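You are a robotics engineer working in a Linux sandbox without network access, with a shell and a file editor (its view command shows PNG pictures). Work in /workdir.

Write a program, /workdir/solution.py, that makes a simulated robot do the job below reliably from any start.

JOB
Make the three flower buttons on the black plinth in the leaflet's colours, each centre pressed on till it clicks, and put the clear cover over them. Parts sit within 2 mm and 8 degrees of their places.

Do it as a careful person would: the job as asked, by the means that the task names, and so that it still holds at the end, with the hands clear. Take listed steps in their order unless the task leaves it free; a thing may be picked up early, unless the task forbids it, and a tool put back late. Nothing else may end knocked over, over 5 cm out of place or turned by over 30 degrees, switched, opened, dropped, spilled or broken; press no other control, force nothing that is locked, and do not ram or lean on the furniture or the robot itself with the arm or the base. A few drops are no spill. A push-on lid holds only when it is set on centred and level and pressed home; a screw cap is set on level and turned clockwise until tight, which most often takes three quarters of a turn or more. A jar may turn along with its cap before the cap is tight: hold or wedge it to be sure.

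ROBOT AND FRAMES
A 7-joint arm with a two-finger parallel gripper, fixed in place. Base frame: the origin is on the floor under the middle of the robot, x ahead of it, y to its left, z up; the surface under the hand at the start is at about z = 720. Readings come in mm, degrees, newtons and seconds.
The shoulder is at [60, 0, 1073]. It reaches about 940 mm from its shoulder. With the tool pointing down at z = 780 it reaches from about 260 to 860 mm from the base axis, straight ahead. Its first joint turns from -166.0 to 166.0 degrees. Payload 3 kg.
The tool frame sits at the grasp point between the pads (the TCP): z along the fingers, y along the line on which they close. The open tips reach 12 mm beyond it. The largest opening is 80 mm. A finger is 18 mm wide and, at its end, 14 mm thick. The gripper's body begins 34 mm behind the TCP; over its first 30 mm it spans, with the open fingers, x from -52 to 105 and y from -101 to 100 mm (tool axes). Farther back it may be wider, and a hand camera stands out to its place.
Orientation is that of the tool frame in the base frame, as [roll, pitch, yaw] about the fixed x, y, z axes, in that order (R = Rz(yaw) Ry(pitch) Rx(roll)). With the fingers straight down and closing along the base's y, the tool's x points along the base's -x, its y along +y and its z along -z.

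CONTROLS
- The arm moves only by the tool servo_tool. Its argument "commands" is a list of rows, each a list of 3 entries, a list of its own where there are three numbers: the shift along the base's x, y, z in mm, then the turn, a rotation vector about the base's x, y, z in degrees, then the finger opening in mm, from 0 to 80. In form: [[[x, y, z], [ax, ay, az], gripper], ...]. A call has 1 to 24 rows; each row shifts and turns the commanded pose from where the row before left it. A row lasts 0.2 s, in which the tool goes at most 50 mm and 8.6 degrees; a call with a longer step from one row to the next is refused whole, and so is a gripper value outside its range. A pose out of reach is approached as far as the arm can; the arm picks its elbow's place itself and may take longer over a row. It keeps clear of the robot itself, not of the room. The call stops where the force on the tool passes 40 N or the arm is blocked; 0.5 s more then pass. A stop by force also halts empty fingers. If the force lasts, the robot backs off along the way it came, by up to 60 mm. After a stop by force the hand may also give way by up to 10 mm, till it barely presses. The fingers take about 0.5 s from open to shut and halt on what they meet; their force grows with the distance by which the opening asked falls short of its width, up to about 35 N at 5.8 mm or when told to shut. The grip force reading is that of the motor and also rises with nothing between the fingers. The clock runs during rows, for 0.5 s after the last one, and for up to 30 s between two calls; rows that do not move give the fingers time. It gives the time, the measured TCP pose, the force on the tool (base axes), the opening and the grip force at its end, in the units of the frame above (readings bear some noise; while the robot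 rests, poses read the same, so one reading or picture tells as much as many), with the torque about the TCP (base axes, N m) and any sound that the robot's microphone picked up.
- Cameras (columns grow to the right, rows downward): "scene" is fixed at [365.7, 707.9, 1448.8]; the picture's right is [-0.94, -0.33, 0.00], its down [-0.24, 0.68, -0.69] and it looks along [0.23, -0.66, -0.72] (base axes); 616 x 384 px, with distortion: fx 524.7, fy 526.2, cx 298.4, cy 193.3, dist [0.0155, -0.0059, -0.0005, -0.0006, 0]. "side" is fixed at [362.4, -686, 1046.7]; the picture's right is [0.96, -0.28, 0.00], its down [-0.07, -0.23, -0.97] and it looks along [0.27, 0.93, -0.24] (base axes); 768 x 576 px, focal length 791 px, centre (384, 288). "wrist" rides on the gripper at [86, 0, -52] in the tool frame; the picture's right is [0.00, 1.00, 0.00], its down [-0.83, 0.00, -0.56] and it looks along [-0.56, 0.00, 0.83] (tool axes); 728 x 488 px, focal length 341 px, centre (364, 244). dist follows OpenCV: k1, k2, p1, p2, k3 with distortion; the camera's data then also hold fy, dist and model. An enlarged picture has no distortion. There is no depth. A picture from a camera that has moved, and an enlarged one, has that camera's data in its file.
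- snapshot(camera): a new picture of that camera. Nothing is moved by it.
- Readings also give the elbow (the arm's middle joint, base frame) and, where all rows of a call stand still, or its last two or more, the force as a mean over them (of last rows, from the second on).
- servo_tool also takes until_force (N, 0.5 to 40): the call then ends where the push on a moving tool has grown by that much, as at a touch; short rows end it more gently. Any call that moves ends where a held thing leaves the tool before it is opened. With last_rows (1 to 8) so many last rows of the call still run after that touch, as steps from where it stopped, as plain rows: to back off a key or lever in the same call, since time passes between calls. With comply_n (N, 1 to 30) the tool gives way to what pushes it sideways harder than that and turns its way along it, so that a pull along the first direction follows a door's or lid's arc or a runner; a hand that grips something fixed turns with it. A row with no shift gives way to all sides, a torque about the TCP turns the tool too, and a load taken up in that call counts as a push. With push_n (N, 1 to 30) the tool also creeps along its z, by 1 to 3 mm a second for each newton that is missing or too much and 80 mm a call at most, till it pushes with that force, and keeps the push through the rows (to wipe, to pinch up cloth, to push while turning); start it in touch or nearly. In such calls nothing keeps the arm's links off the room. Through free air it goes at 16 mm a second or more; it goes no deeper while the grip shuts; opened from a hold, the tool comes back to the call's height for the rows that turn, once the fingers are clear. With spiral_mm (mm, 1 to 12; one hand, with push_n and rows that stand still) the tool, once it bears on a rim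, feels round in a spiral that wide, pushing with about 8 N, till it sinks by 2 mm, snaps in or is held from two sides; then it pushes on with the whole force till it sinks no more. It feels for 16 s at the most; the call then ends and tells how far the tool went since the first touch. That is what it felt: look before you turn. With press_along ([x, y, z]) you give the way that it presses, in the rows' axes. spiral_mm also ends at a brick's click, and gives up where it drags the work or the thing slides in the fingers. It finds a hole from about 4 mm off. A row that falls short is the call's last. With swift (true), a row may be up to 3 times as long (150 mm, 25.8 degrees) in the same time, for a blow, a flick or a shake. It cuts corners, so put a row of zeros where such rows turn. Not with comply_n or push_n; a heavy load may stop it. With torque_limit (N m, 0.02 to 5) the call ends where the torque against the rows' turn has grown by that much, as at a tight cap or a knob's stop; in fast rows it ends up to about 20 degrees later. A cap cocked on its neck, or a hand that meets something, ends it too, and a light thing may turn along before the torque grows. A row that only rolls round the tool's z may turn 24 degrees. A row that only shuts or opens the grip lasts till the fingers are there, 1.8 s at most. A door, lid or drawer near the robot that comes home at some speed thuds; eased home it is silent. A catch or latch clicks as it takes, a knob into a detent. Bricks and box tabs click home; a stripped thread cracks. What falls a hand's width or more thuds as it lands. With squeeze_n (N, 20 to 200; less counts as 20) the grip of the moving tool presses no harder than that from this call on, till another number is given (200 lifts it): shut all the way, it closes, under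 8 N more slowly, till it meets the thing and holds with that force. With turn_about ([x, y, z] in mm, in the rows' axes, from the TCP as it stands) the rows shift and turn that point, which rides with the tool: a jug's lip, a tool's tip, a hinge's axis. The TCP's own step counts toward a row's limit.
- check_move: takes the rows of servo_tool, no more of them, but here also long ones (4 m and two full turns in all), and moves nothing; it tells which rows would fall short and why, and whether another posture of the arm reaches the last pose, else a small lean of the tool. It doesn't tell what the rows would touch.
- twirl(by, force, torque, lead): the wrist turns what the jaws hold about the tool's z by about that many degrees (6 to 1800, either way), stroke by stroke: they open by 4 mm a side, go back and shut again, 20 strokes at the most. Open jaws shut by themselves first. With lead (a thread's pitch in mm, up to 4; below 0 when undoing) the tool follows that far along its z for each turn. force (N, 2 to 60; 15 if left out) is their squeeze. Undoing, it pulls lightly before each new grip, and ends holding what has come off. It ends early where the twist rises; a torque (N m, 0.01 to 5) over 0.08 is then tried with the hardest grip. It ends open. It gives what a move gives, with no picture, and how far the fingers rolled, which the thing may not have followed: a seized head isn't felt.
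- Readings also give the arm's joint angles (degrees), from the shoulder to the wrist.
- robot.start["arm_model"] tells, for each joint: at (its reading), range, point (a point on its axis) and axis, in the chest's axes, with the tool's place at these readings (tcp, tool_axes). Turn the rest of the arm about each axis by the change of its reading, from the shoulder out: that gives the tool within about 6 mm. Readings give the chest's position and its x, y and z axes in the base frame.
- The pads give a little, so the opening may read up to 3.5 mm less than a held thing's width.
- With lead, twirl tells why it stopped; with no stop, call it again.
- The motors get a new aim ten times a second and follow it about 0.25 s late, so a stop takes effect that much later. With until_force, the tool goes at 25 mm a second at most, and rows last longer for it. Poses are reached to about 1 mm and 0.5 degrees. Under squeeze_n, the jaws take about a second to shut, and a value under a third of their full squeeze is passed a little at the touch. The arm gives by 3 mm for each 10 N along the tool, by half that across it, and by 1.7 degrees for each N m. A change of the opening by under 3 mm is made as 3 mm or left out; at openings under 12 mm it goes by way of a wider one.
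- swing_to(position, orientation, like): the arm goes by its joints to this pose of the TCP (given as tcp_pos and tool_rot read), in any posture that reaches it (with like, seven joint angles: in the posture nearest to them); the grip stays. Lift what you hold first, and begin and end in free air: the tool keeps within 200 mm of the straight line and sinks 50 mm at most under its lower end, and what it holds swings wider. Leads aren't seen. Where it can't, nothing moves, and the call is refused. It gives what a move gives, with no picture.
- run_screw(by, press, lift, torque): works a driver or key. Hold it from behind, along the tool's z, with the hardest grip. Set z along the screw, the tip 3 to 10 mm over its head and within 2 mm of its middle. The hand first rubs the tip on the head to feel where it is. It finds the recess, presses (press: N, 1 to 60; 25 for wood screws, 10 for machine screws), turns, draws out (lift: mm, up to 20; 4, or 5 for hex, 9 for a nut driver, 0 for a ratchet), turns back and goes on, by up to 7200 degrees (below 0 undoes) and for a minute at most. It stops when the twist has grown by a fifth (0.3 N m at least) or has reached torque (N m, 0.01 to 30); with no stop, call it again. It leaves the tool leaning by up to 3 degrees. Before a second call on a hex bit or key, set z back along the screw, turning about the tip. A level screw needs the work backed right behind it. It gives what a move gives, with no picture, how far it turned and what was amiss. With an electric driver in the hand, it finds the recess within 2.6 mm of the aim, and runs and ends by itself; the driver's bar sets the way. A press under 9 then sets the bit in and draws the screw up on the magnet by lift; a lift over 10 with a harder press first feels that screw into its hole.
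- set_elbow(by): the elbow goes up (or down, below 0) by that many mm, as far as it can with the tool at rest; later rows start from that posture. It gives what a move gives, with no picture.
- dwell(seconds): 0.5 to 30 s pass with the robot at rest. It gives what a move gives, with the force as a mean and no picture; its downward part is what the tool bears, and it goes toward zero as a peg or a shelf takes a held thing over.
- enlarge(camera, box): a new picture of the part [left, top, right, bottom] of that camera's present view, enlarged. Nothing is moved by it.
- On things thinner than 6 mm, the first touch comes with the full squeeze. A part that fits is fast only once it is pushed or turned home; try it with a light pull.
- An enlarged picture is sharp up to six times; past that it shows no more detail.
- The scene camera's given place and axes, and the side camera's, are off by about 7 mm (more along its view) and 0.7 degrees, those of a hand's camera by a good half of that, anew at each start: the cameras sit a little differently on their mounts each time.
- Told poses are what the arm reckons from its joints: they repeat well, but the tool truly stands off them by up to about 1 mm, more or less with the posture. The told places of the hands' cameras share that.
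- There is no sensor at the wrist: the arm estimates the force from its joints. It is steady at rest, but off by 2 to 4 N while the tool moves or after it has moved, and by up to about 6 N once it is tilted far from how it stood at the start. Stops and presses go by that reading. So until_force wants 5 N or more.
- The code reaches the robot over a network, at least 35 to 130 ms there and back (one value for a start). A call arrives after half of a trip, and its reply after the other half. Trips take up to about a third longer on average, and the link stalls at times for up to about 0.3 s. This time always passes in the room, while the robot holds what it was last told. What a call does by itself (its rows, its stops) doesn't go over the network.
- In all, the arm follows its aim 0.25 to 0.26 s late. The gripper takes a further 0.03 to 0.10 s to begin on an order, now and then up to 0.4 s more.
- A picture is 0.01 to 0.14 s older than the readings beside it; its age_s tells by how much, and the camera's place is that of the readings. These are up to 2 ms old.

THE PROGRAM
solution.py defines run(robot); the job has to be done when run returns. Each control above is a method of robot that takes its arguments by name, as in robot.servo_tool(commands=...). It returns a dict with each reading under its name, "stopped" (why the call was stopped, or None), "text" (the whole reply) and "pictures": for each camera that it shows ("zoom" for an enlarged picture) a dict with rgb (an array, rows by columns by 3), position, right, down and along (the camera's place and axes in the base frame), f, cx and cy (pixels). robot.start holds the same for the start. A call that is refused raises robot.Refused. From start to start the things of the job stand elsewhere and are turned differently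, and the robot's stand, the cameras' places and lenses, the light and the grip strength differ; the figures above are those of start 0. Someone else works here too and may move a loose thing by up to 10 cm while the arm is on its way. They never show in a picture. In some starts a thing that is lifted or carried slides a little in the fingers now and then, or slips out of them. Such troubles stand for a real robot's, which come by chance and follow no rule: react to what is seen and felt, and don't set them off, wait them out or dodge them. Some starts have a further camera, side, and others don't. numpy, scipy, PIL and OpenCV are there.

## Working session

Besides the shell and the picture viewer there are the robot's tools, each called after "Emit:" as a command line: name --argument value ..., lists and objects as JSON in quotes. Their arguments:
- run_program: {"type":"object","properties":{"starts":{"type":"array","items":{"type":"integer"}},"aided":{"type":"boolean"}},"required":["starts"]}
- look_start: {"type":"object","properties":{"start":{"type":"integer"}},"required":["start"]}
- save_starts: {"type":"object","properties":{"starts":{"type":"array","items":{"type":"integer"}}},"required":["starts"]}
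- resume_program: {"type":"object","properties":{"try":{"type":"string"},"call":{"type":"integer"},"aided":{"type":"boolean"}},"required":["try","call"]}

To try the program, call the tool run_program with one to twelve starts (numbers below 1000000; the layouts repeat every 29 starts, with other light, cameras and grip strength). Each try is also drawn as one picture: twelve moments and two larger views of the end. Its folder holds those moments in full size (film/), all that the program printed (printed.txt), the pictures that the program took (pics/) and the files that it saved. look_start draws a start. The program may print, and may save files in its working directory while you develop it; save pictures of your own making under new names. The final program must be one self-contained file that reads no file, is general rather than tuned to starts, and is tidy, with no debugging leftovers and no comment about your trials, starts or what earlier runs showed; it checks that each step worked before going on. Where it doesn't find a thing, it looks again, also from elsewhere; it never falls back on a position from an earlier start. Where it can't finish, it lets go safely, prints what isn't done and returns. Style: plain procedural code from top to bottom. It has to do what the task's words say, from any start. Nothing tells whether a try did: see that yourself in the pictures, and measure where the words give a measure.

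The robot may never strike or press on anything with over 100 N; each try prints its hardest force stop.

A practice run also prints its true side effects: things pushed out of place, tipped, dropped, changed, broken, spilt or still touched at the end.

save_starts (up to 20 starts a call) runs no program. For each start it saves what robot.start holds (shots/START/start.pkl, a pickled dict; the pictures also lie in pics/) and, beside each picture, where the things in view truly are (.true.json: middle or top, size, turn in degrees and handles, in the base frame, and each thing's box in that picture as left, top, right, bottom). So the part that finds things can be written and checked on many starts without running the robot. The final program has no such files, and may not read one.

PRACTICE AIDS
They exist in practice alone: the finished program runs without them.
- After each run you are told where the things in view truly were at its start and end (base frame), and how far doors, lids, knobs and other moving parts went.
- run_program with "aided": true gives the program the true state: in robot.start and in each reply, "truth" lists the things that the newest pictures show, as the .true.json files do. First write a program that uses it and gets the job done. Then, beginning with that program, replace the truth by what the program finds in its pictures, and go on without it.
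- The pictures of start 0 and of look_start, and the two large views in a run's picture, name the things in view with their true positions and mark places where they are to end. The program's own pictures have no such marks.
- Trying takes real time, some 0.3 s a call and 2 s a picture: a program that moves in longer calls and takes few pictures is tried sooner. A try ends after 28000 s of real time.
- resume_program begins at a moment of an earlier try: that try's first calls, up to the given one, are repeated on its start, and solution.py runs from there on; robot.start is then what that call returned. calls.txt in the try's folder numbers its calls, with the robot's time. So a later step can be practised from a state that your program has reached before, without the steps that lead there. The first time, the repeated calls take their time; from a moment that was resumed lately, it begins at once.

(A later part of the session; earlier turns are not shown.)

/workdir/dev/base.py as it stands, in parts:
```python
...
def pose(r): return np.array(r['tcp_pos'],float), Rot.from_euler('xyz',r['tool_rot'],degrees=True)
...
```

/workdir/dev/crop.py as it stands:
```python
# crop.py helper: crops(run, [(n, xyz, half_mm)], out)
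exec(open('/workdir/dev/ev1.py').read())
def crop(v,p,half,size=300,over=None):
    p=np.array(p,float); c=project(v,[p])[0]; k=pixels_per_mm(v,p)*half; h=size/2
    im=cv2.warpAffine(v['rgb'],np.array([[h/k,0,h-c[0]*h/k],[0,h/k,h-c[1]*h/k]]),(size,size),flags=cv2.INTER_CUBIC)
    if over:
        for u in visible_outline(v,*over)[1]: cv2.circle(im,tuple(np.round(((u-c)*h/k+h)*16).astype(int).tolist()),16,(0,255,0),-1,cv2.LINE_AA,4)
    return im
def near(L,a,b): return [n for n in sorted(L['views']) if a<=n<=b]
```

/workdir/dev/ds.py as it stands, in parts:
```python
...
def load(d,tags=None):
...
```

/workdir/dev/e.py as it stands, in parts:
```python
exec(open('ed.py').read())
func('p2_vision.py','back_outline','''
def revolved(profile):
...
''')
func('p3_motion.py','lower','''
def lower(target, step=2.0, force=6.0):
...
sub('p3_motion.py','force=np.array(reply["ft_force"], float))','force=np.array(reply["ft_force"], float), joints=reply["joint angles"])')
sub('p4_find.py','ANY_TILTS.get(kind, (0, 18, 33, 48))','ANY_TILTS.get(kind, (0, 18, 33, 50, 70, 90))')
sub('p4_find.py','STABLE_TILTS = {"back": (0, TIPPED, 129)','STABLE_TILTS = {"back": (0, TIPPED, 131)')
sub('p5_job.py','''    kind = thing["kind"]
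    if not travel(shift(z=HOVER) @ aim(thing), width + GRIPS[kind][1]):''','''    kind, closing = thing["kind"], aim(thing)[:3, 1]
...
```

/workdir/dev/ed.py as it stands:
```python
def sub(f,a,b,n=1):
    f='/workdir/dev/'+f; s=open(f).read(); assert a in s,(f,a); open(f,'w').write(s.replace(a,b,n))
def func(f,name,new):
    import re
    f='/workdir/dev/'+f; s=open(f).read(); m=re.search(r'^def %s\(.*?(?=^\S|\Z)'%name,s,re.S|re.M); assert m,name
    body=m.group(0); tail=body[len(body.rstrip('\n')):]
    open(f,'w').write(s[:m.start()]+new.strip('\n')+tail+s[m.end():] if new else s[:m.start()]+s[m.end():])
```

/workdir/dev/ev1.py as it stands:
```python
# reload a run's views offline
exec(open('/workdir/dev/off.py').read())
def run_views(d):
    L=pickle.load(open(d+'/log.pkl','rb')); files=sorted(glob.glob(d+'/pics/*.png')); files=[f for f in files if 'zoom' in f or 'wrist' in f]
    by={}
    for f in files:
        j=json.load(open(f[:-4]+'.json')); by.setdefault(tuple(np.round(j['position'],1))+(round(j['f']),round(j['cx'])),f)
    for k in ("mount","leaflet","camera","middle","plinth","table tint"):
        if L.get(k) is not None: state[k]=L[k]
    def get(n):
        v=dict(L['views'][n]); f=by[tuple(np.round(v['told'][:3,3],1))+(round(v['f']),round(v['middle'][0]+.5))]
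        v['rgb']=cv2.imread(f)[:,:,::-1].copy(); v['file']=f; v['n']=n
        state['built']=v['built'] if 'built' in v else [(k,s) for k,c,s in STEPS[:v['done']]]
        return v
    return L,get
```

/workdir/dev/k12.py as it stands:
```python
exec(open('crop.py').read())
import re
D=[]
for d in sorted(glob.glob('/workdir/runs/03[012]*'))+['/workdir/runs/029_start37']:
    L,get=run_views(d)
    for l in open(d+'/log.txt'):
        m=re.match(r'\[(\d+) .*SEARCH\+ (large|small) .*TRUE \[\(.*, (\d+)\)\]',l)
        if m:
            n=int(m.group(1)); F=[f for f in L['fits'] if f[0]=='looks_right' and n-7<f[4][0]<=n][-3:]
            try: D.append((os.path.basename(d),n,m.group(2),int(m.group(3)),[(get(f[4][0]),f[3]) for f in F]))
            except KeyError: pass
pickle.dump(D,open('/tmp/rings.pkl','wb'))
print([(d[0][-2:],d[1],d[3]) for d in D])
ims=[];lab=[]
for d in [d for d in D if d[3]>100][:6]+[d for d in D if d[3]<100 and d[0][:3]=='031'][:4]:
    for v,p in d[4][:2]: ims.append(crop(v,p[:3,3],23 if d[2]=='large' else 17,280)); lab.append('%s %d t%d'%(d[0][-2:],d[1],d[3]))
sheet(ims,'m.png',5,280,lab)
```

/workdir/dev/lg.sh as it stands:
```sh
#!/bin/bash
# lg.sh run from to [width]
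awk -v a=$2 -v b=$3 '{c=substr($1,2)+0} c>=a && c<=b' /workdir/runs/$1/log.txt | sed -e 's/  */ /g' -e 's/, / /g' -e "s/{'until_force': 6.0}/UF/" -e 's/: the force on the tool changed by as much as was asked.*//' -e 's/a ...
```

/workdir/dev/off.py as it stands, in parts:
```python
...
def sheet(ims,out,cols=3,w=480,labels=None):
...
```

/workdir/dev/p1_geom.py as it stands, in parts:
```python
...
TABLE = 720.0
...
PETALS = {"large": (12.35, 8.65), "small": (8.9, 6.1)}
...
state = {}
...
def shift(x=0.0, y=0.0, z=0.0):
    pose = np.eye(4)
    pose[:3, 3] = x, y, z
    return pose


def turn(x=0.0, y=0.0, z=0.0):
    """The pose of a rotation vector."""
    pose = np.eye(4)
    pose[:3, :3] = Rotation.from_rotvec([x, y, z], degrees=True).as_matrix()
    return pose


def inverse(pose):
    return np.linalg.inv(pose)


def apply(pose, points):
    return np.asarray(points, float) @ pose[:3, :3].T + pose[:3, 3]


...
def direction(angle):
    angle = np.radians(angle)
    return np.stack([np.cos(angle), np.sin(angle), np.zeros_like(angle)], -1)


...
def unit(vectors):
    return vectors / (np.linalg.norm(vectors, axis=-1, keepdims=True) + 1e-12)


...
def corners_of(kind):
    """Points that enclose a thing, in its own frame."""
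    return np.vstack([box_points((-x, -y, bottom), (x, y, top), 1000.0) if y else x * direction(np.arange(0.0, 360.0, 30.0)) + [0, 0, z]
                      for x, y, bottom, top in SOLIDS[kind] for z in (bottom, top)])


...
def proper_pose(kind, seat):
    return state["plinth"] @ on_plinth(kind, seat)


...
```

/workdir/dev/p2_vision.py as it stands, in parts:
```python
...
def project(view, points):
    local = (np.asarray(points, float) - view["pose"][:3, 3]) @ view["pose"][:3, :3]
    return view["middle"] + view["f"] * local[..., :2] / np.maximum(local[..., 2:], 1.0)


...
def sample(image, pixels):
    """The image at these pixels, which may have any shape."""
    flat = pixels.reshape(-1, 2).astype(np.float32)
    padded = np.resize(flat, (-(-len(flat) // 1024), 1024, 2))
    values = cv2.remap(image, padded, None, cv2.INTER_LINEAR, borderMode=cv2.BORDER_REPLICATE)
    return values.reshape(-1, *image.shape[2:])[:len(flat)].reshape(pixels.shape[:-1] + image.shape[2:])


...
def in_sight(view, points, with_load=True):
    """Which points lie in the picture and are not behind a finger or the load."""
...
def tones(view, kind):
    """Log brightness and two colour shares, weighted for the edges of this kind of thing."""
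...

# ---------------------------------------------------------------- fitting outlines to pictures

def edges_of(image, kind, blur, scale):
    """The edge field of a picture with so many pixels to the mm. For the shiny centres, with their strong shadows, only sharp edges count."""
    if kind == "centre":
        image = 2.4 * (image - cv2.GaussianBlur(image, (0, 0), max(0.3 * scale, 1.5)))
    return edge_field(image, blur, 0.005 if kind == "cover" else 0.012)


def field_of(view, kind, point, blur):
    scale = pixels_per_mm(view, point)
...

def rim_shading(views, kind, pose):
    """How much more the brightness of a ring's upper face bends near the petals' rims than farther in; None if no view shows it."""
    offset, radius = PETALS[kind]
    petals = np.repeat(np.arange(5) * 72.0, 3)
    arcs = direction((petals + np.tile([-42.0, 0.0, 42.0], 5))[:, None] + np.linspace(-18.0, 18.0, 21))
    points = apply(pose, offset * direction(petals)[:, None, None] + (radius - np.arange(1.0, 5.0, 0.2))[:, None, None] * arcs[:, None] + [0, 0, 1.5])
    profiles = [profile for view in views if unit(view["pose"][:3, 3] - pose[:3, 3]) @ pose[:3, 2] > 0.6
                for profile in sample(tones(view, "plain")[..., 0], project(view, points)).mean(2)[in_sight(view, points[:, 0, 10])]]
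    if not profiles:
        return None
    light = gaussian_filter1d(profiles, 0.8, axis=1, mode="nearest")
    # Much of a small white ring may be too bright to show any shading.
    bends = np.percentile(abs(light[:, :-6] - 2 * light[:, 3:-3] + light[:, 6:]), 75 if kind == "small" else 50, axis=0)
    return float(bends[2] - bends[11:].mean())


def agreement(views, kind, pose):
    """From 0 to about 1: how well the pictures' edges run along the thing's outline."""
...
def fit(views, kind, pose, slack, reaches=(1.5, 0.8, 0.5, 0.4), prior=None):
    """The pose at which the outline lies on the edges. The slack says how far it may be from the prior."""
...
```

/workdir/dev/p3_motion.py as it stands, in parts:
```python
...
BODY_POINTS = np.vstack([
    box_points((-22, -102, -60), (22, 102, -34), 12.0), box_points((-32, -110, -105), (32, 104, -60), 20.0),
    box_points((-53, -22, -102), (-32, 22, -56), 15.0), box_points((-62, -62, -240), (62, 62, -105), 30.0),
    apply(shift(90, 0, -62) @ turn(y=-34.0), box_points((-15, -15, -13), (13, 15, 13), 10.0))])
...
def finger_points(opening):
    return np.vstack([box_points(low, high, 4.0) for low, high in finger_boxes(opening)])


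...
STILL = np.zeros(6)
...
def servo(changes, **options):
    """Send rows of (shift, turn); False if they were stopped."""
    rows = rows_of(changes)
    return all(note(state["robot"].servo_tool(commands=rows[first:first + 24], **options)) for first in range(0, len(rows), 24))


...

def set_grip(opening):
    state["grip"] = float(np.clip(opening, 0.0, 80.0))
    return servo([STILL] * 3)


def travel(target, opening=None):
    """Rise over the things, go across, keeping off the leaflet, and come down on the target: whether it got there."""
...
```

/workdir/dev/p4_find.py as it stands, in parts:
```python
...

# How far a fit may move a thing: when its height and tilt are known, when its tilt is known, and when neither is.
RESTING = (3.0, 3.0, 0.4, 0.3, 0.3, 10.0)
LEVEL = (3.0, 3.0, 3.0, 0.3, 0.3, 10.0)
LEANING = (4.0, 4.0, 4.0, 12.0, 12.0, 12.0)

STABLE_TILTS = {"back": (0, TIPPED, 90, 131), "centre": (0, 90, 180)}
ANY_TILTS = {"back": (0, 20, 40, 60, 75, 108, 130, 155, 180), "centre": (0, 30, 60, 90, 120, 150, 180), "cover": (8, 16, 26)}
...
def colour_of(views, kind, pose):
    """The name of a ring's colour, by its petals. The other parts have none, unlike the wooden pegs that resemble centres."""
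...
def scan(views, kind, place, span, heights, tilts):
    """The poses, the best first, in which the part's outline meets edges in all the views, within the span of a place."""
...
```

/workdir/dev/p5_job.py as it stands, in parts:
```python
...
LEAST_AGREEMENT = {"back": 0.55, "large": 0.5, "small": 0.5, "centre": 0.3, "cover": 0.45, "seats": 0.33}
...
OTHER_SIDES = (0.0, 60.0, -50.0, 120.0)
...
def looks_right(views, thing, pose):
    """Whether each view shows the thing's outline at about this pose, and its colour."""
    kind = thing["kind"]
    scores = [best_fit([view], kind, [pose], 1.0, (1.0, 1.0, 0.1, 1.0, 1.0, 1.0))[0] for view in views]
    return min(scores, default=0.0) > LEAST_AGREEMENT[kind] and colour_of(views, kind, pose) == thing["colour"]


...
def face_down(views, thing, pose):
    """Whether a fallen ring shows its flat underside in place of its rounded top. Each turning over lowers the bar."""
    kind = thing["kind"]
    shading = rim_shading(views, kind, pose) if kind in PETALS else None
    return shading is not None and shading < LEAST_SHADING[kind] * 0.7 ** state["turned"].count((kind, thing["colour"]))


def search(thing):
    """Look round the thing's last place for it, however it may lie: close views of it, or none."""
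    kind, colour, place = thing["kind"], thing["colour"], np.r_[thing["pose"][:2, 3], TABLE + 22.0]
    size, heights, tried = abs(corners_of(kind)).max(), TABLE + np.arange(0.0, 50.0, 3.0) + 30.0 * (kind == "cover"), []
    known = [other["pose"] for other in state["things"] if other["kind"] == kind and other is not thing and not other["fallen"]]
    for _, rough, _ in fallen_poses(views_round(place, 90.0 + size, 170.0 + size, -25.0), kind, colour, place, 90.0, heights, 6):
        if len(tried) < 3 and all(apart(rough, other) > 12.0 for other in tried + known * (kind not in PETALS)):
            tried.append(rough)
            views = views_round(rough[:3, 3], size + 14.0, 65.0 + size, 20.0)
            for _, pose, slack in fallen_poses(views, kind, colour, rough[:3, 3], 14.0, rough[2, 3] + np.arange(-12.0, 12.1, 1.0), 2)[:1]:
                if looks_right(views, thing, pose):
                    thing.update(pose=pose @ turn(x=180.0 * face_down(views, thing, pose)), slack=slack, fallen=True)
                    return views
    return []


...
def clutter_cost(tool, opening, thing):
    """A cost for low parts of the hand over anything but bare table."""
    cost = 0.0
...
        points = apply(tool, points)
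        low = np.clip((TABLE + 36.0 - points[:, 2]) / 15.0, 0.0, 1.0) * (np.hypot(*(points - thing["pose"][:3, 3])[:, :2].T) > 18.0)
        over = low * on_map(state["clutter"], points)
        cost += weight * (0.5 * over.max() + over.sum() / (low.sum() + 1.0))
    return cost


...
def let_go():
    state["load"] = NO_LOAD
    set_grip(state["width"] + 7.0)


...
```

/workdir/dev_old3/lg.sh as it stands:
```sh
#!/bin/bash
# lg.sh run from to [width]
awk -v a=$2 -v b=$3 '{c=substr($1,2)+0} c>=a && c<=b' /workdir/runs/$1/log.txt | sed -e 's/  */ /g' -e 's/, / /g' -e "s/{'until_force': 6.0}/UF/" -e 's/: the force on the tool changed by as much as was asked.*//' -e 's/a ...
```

```bash
cd /workdir/dev; ./lg.sh 034_start57 304 309 150 | grep -v check_move; ./lg.sh 034_start57 344 348 150| grep -v check_move; ./lg.sh 034_start57 496 505 150; python3 - <<'E'
import pickle
L=pickle.load(open('/workdir/runs/034_start57/log.pkl','rb')); last=None
for n,T in L['truths']:
    for t in T:
        if 'rail' in t['name'] and t['centre']!=last: last=t['centre']; print(n,last,t['yaw'],end='; ')
E
cat > k14.py <<'E'
exec(open('crop.py').read())
ims=[];lab=[]
L,get=run_views('/workdir/runs/034_start57')
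for n in (302,364,382):
    for f in [f for f in L['fits'] if f[0]=='looks_right' and n-7<f[4][0]<=n][-3:]:
        im=crop(get(f[4][0]),f[3][:3,3],18,300); ims.append(im); lab.append('57 %d'%f[4][0])
sheet(ims,'m.png',9,175,lab)
E
python3 k14.py
```

```text
[306 539s] s17 g39 [571.3 235.5 767.0] [179.6 -42.0 -110.9] F [1.0 -1.1 1.0] o 39.6 J [56 53 -28 92 -2 73 -37]
[307 539s] grasp small 0.99 [571.41 236.64 722.2 ] yaw 33.6 tilt 179.9 | tool [-31.12 -0.21 31.67] yaw -136.4 tilt 41.9 pic 307
[308 541s] s10 UF g39 [571.5 235.9 744.6] [179.6 -41.5 -110.9] F [1.6 -0.5 1.2] o 39.6 J [56 56 -28 91 -1 71 -37] !! stopped in row 7
[309 542s] s2 g39 [571.1 234.8 767.3] [-179.5 -42.1 -111.1] F [1.0 -1.0 -0.4] o 39.6 J [57 53 -29 93 -2 72 -37]
[309 542s] NOTE TURN small [571.4 236.62 722.41] yaw 33.7 tilt 179.9
[344 662s] s18 g39 [538.7 248.7 766.4] [-179.8 -52.9 -108.2] F [-0.6 -2.5 1.0] o 38.9 J [73 65 -44 89 9 83 -44]
[345 662s] grasp small 0.99 [537.9 248.77 722.28] yaw 36.0 tilt 179.9 | tool [-35.4 0.37 26.24] yaw -129.8 tilt 52.9 pic 345
[346 664s] s2 g39 [538.0 250.1 767.2] [179.7 -53.3 -107.8] F [-0.3 -2.0 0.5] o 38.9 J [73 65 -44 89 9 83 -44]
[347 665s] s10 UF g39 [537.5 249.5 746.9] [-179.9 -52.9 -108.1] F [0.7 -0.5 1.1] o 38.9 J [72 67 -43 88 10 82 -44] !! stopped in row 6
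[348 666s] s2 g39 [538.1 249.6 766.6] [-179.9 -52.9 -108.1] F [0.8 -0.1 0.1] o 38.9 J [73 65 -44 89 8 83 -44]
[348 666s] NOTE TURN small [537.85 248.78 722.21] yaw 36.0 tilt 179.9
[496 908s] sits_right large 1.00 [574.33 62.01 751.27] yaw -74.6 tilt 1.2 | tool [50.32 -0.03 82.34] yaw -99.2 tilt 179.0 pic 496
[497 908s] sits_right small 0.99 [574.58 61.96 754.23] yaw -38.6 tilt 1.5 | tool [50.06 -0.01 79.39] yaw -135.2 tilt 178.7 pic 497
[498 911s] s9 g80 [824.3 91.7 883.8] [180.0 -0.1 -173.4] F [0.5 -0.6 0.7] o 79.7 J [21 56 -23 63 21 65 -8]
[499 911s] looks_right cover 0.76 [774.46 86.87 754.72] yaw 81.8 tilt 0.0 | tool [ 50.07 0.87 129.01] yaw 104.7 tilt 179.9 pic 499
[499 911s] plan cover None
[499 911s] plan cover None
[499 911s] plan cover [764.56 88.28 754.72] yaw 81.8 tilt 0.0 [0. 0. 0.] gap -3.5 reach 90.5 clutter 0.0
[500 913s] s6 g80 [774.8 87.0 799.2] [-179.9 -0.1 171.6] F [0.0 -0.2 0.1] o 79.7 J [25 54 -24 82 25 50 2]
[501 913s] draw_nearer cover 0.63 [774.46 86.86 754.72] yaw 81.8 tilt 0.0 | tool [ 0.4 -0.13 44.43] yaw 89.8 tilt 179.8 pic 501
[502 914s] s3 g80 [774.6 87.2 771.3] [-179.9 -0.1 171.6] F [0.1 -0.1 0.4] o 79.7 J [25 57 -24 81 27 48 2]
[503 917s] s13 UF g80 [774.7 86.7 766.7] [-180.0 0.1 172.0] F [-0.5 -0.1 1.0] o 79.7 J [25 58 -23 81 27 47 1] !! stopped in row 13
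[504 919s] s6 {'push_n': 8.0 'press_along': [0.0 0.0 -1.0]} g80 [758.0 89.2 766.7] [-180.0 0.4 172.0] F [2.9 0.2 8.6] o 79.7 J [26 55 -23 86 27 44 1]
[505 920s] s3 g80 [756.3 89.5 793.5] [-180.0 0.4 172.0] F [-0.3 -0.4 -1.6] o 79.7 J [27 51 -24 88 26 46 1]
[505 920s] PICK cover None None
1 [691.0, -61.0, 729.0] 4.0; 
```

View /workdir/dev/m.png

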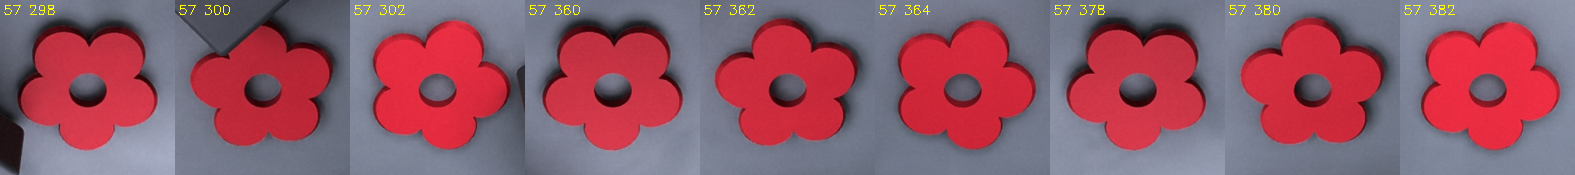

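```bash
cd /workdir/dev; sed -i "s#runs/03\[012\]\*#runs/03[0-9]*#" k12.py; python3 k12.py >/dev/null; cat > k13.py <<'E'
exec(open('crop.py').read())
D=pickle.load(open('/tmp/rings.pkl','rb'))
dd=np.arange(-0.4,5.0,0.1)
def profs(v,kind,pose):
    if pose[2,2]<0: pose=pose@turn(x=180)
    eye=unit(apply(inverse(pose),v['pose'][:3,3]))
    if eye[2]<0.6: return np.zeros((0,len(dd))),np.zeros(0)
    offset, radius = PETALS[kind]
    petals = np.repeat(np.arange(5) * 72.0, 3); a=petals + np.tile([-40.0, 0.0, 40.0], 5)
    arcs = direction(a[:, None] + np.linspace(-14.0, 14.0, 15))
    points = apply(pose, offset * direction(petals)[:, None, None] + (radius - dd)[:, None, None] * arcs[:, None] + [0, 0, 1.5])
    ok=in_sight(v, points[:, 0, 7])
    return sample(tones(v, "plain")[..., 0], project(v, points)).mean(2)[ok], (direction(a)@unit(eye*[1,1,0]))[ok]
R={}
for d in sorted(D,key=lambda d:(d[3]>90,d[2])):
    P=[profs(v,d[2],p) for v,p in d[4]]; B=np.vstack([p[0] for p in P]); f=np.concatenate([p[1] for p in P])
    if not len(B): continue
    G=abs(gaussian_filter1d(B,1.0,axis=1,order=1,mode='nearest'))*1e4
    near=f>0.3
    # per profile: slope 0.7..1.3 mm inward of the steepest place, against the steepest
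    i=np.argmax(G[:,2:22],1)+2; r=np.arange(len(G))
    tail=np.mean([G[r,i+k] for k in range(7,14)],0); floor=G[:,-15:].mean(1)
    o=[np.median((tail/G[r,i])[near]),np.median(((tail-floor)/G[r,i])[near]),np.median(tail[near]-floor[near])/100,np.percentile(tail-floor,75)/100,np.median(((tail-floor)/G[r,i]))]
    R.setdefault((d[2],d[3]>90),[]).append(o)
for k,v in R.items():
    v=np.sort(np.array(v),0); print(k,len(v)); print((v[-4:] if k[1] else v[:4]).T)
E
python3 k13.py
```

```text
('large', False) 21
[[0.11 0.13 0.15 0.16]
 [0.08 0.09 0.1  0.13]
 [0.2  0.34 0.39 0.49]
 [0.67 0.86 0.89 1.04]
 [0.05 0.05 0.07 0.1 ]]
('small', False) 43
[[0.02 0.1  0.12 0.14]
 [0.01 0.08 0.1  0.1 ]
 [0.05 0.19 0.25 0.3 ]
 [0.06 0.5  0.61 0.73]
 [0.   0.   0.01 0.03]]
('large', True) 8
[[0.12 0.12 0.15 0.19]
 [0.09 0.1  0.14 0.17]
 [0.7  0.77 0.77 0.98]
 [0.83 0.85 0.85 0.86]
 [0.06 0.07 0.07 0.09]]
('small', True) 7
[[0.01 0.01 0.02 0.04]
 [0.   0.   0.   0.01]
 [0.   0.01 0.03 0.03]
 [0.11 0.17 0.23 0.39]
 [0.   0.01 0.01 0.01]]
```

```bash
cd /workdir/dev; cat >> k13.py <<'E'
print('---- bends with per-view poses: (d0, pct, side)')
R={}
keys=[(a,q,s) for a in (1.4,1.6) for q in (50,75) for s in ('all','near')]
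for d in D:
    P=[profs(v,d[2],p) for v,p in d[4]]; B=np.vstack([p[0] for p in P]); f=np.concatenate([p[1] for p in P])
    if not len(B) or 40<d[3]<140: continue
    L_=gaussian_filter1d(B,1.6,axis=1,mode='nearest'); C=abs(L_[:,:-12]-2*L_[:,6:-6]+L_[:,12:])*1000; o=[]
    for a,q,s in keys:
        b=np.percentile(C[f>(0.0 if s=='near' else -2)],q,axis=0); o.append(b[int(round((a+.4)/.1))]-b[36:].mean())
    R.setdefault((d[2],d[3]>90),[]).append(o)
for j,k in enumerate(keys):
    print(k,*['%s up %s down %s |'%(kind,np.sort(np.array(R[kind,False])[:,j])[:3].round(0),np.sort(np.array(R[kind,True])[:,j])[-2:].round(0)) for kind in ('large','small')])
E
python3 k13.py | sed -n '/----/,$p'
```

```text
---- bends with per-view poses: (d0, pct, side)
(1.4, 50, 'all') large up [12. 12. 17.] down [7. 8.] | small up [-0.  1.  1.] down [0. 1.] |
(1.4, 50, 'near') large up [6. 8. 8.] down [7. 7.] | small up [-1.  1.  1.] down [-0.  2.] |
(1.4, 75, 'all') large up [15. 23. 30.] down [13. 13.] | small up [ 1. 11. 13.] down [1. 4.] |
(1.4, 75, 'near') large up [10. 17. 21.] down [13. 13.] | small up [-1. 11. 14.] down [-0.  1.] |
(1.6, 50, 'all') large up [ 9. 12. 14.] down [2. 6.] | small up [-0.  1.  1.] down [0. 0.] |
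(1.6, 50, 'near') large up [ 7.  8. 11.] down [ 4. 10.] | small up [-1.  1.  2.] down [1. 1.] |
(1.6, 75, 'all') large up [18. 22. 26.] down [3. 9.] | small up [-0.  3.  4.] down [-0.  1.] |
(1.6, 75, 'near') large up [12. 16. 18.] down [ 5. 17.] | small up [-1.  3.  5.] down [-1. -0.] |
```

```bash
cd /workdir/dev; python3 - <<'E'
exec(open('ed.py').read())
func('p2_vision.py','rim_shading','''
def rim_shading(views, kind, pose):
    """How much more the brightness of a ring's upper face bends near the petals' rims than farther in; None if no view shows it."""
    offset, radius = PETALS[kind]
    petals, profiles = np.repeat(np.arange(5) * 72.0, 3), []
    arcs = direction((petals + np.tile([-40.0, 0.0, 40.0], 5))[:, None] + np.linspace(-14.0, 14.0, 15))
    face = offset * direction(petals)[:, None, None] + (radius - np.arange(1.0, 5.0, 0.2))[:, None, None] * arcs[:, None] + [0, 0, 1.5]
    for view in views:
        points = apply(fit([view], kind, pose, ONE_VIEW, (0.8, 0.5, 0.4)), face)
        if unit(view["pose"][:3, 3] - pose[:3, 3]) @ pose[:3, 2] > 0.6:
            profiles.extend(sample(tones(view, "plain")[..., 0], project(view, points)).mean(2)[in_sight(view, points[:, 0, 7])])
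    if not profiles:
        return None
    light = gaussian_filter1d(profiles, 0.8, axis=1, mode="nearest")
    bends = np.percentile(abs(light[:, :-6] - 2 * light[:, 3:-3] + light[:, 6:]), 75, axis=0)
    return float(bends[2] - bends[11:].mean())
''')
sub('p4_find.py','''# How far a fit may move a thing: when its height and tilt are known, when its tilt is known, and when neither is.
RESTING = (3.0, 3.0, 0.4, 0.3, 0.3, 10.0)
LEVEL = (3.0, 3.0, 3.0, 0.3, 0.3, 10.0)
LEANING = (4.0, 4.0, 4.0, 12.0, 12.0, 12.0)

''','')
sub('p2_vision.py','''fitting outlines to pictures
''','''fitting outlines to pictures

# How far a fit may move a thing: when its height and tilt are known, when its tilt is known, when neither is,
# and when it only makes up for the error of one view.
RESTING = (3.0, 3.0, 0.4, 0.3, 0.3, 10.0)
LEVEL = (3.0, 3.0, 3.0, 0.3, 0.3, 10.0)
LEANING = (4.0, 4.0, 4.0, 12.0, 12.0, 12.0)
ONE_VIEW = (1.0, 1.0, 0.1, 1.0, 1.0, 1.0)

''')
sub('p5_job.py','[pose], 1.0, (1.0, 1.0, 0.1, 1.0, 1.0, 1.0))','[pose], 1.0, ONE_VIEW)')
sub('p5_job.py','LEAST_SHADING = {"large": 0.007, "small": 0.009}','LEAST_SHADING = {"large": 0.016, "small": 0.007}')
func('p4_find.py','fallen_poses','''
def is_seated(kind, pose):
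    """Whether a back or a centre in this pose would fill the room of one that is already seated."""
    middles = [apply(other, corners_of(kind)).mean(0) for other in [pose] + [proper_pose(*part) for part in state["built"] if part[0] == kind]]
    return kind not in PETALS and any(np.linalg.norm(middle - middles[0]) < 11.0 for middle in middles[1:])


def fallen_poses(views, kind, colour, place, span, heights, count):
    """How the part may lie there, on a level top or leaning on something: (score, pose, slack), the best first."""
    reaches, found = (2.0, 1.5, 1.0, 0.7) if span > 30.0 else (1.5, 1.0, 0.7, 0.5), []
    for tilts in [[tilt] for tilt in STABLE_TILTS.get(kind, [0])] + [ANY_TILTS.get(kind, (0, 18, 33, 50, 70, 90))]:
        poses = scan(views, kind, place, span, heights, tilts)[:40]
        for pose in [pose for pose in poses if colour_of(views, kind, pose) == colour and not is_seated(kind, pose)][:count]:
            stable = len(tilts) == 1
            pose = fit(views, kind, pose, LEVEL if stable else LEANING, reaches)
            over = apply(pose, corners_of(kind))[:, 2].min() - TABLE
            if stable and over < 2.5:
                pose = fit(views, kind, shift(z=-over) @ pose, RESTING, reaches)
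            if (stable or over > -3.0) and not is_seated(kind, pose):
                found.append((agreement(views, kind, pose) + 0.06 * stable, pose, RESTING if stable else LEANING))
    return sorted(found, key=lambda option: -option[0])
''')
sub('p5_job.py','''    cost = 0.0
    for points, weight in ((BODY_POINTS, 8.0), (finger_points(opening), 30.0 if thing["fallen"] else 12.0 * (thing["kind"] in ("back", "centre")))):
''','''    cost, weights = 0.0, (30.0, 30.0) if thing["fallen"] else (8.0, 12.0 * (thing["kind"] in ("back", "centre")))
    for points, weight in zip((BODY_POINTS, finger_points(opening)), weights):
''')
func('p3_motion.py','set_grip','''
def set_grip(opening):
    """Open or shut the fingers. Tips that rub on the table can stop them once."""
    state["grip"] = float(np.clip(opening, 0.0, 80.0))
    return servo([STILL] * 3) or servo([STILL] * 3)
''')
E
cat > k13b.py <<'E'
exec(open('crop.py').read())
D=pickle.load(open('/tmp/rings.pkl','rb')); R={}
for d in D:
    p=d[4][0][1]
    if p[2,2]<0: p=p@turn(x=180)
    r=rim_shading([v for v,_ in d[4]],d[2],p)
    if r is not None: R.setdefault((d[2],d[3]>90),[]).append((round(r*1000),d[0][1:3]+d[0][-2:],d[1],d[3]))
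for k,v in R.items(): print(k,sorted(v)[-3:] if k[1] else sorted(v)[:3])
E
python3 k13b.py; grep -h "sits_right" ../runs/034_start5[1357]/log.txt | awk '{print $5,$6}' | sort | awk '{if(c[$1]++<3) print}' | tr '\n' ';'; for s in 51 53 55 57; do tail -40 ../runs/034_start$s/log.txt | grep -E "see_plinth" | tail -3 | awk '{printf "%s ", $6}'; done;  python3 sm.py 034_start51 | cut -c300-; grep -c swing_to ../runs/034*/log.txt | tr '\n' ' '
```

```text
('large', False) [(15, '3149', 44, 0), (23, '3451', 481, 0), (29, '3451', 427, 22)]
('small', True) [(0, '3044', 252, 180), (1, '3457', 302, 180), (3, '3149', 301, 180)]
('small', False) [(1, '3347', 192, 24), (11, '3148', 327, 0), (12, '3455', 244, 0)]
('large', True) [(12, '3149', 135, 180), (12, '3354', 266, 180), (12, '3354', 293, 180)]
back 0.92;back 0.94;back 0.96;cover 0.53;cover 0.66;cover 0.76;large 0.89;large 0.95;large 0.96;small 0.92;small 0.92;small 0.92;0.62 0.72 0.68 0.74 0.72 0.65 0.57 0.50 0.84 0.81 0.83 0.81 
../runs/034_start51/log.txt:4 ../runs/034_start53/log.txt:1 ../runs/034_start55/log.txt:1 ../runs/034_start56/log.txt:6 ../runs/034_start57/log.txt:2 
```

```bash
cd /workdir && ls dev && wc -l dev/p*.py && cat dev/build.sh && cat dev/x.py
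```

```text
aided.py
base.py
build.sh
c1.py
cal1.py
cal2.py
cams.py
crop.py
d1.py
d2.py
d3.py
d4.py
d5.py
debug.py
ds.py
e.py
ed.py
ev1.py
f1.py
f2.py
f3.py
f4.py
f5.py
f6.py
f7.py
f8.py
feat_back.npy
feat_centre.npy
gather.py
h1.py
i1.py
i2.py
i3.py
i4.py
i5.py
k1.py
k10.py
k11.py
k12.py
k13.py
k13b.py
k14.py
k15.py
k16.py
k17.py
k18.py
k2.py
k3.py
k4.py
k5.py
k6.py
k7.py
k8.py
k9.py
lf1.py
lf2.py
lg.sh
m.png
m2.png
m3.png
m4.png
maps
meas1.py
meas2.py
mont.py
mounts.pkl
o1.py
off.py
p1_geom.py
p2_vision.py
p3_motion.py
p4_find.py
p5_job.py
s1.py
sm.py
st1.py
st2.py
st3.py
summ.py
summ2.py
t1.py
t2.py
t3.py
t4.py
t5.py
tile.py
util.py
x.py
x_drop.py
x_flip.py
x_noise.py
  171 dev/p1_geom.py
  435 dev/p2_vision.py
  236 dev/p3_motion.py
  364 dev/p4_find.py
  580 dev/p5_job.py
 1786 total
#!/bin/bash
cd /workdir/dev
case $1 in
 aided) cat p1_*.py p2_*.py p3_*.py aided.py p5_*.py debug.py > ../solution.py;;
 debug) cat p[1-5]_*.py debug.py > ../solution.py;;
 final) cat p[1-5]_*.py > ../solution.py;;
esac
[ -n "$2" ] && cat $2 >> ../solution.py
python3 -m py_compile ../solution.py && wc -l ../solution.py


# ======== development only: let parts go in mid-air to practise the recovery
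_servo, _drop = servo, {"rng": None, "plan": {}}
def servo(changes, **options):
    if _drop["rng"] is None:
        _drop["rng"] = rng = np.random.default_rng(int(abs(sum(state["robot"].start["pictures"]["scene"]["position"])) * 1000) + SEED)
        _drop["plan"] = {int(i): rng.uniform() for i in rng.choice(POOL, COUNT, replace=False)}
    step = len(state["built"])
    if holding() and step in _drop["plan"] and not options and len(changes) >= 5 and np.linalg.norm(np.sum(changes, 0)[:2]) > 15:
        k = int(_drop["plan"].pop(step) * (len(changes) - 2)); k = min(k, 20)
        rows = rows_of(changes[:k + 2])
        for row in rows[k:]: row[2] = min(state["opening"] + 10.0, 80.0)
        _say('NOTE HOOK', k, len(changes))
        state["robot"].servo_tool(commands=rows)
        _servo([STILL] * 5)
        return False
    return _servo(changes, **options)
SEED, POOL, COUNT = 0, 13, 4
```

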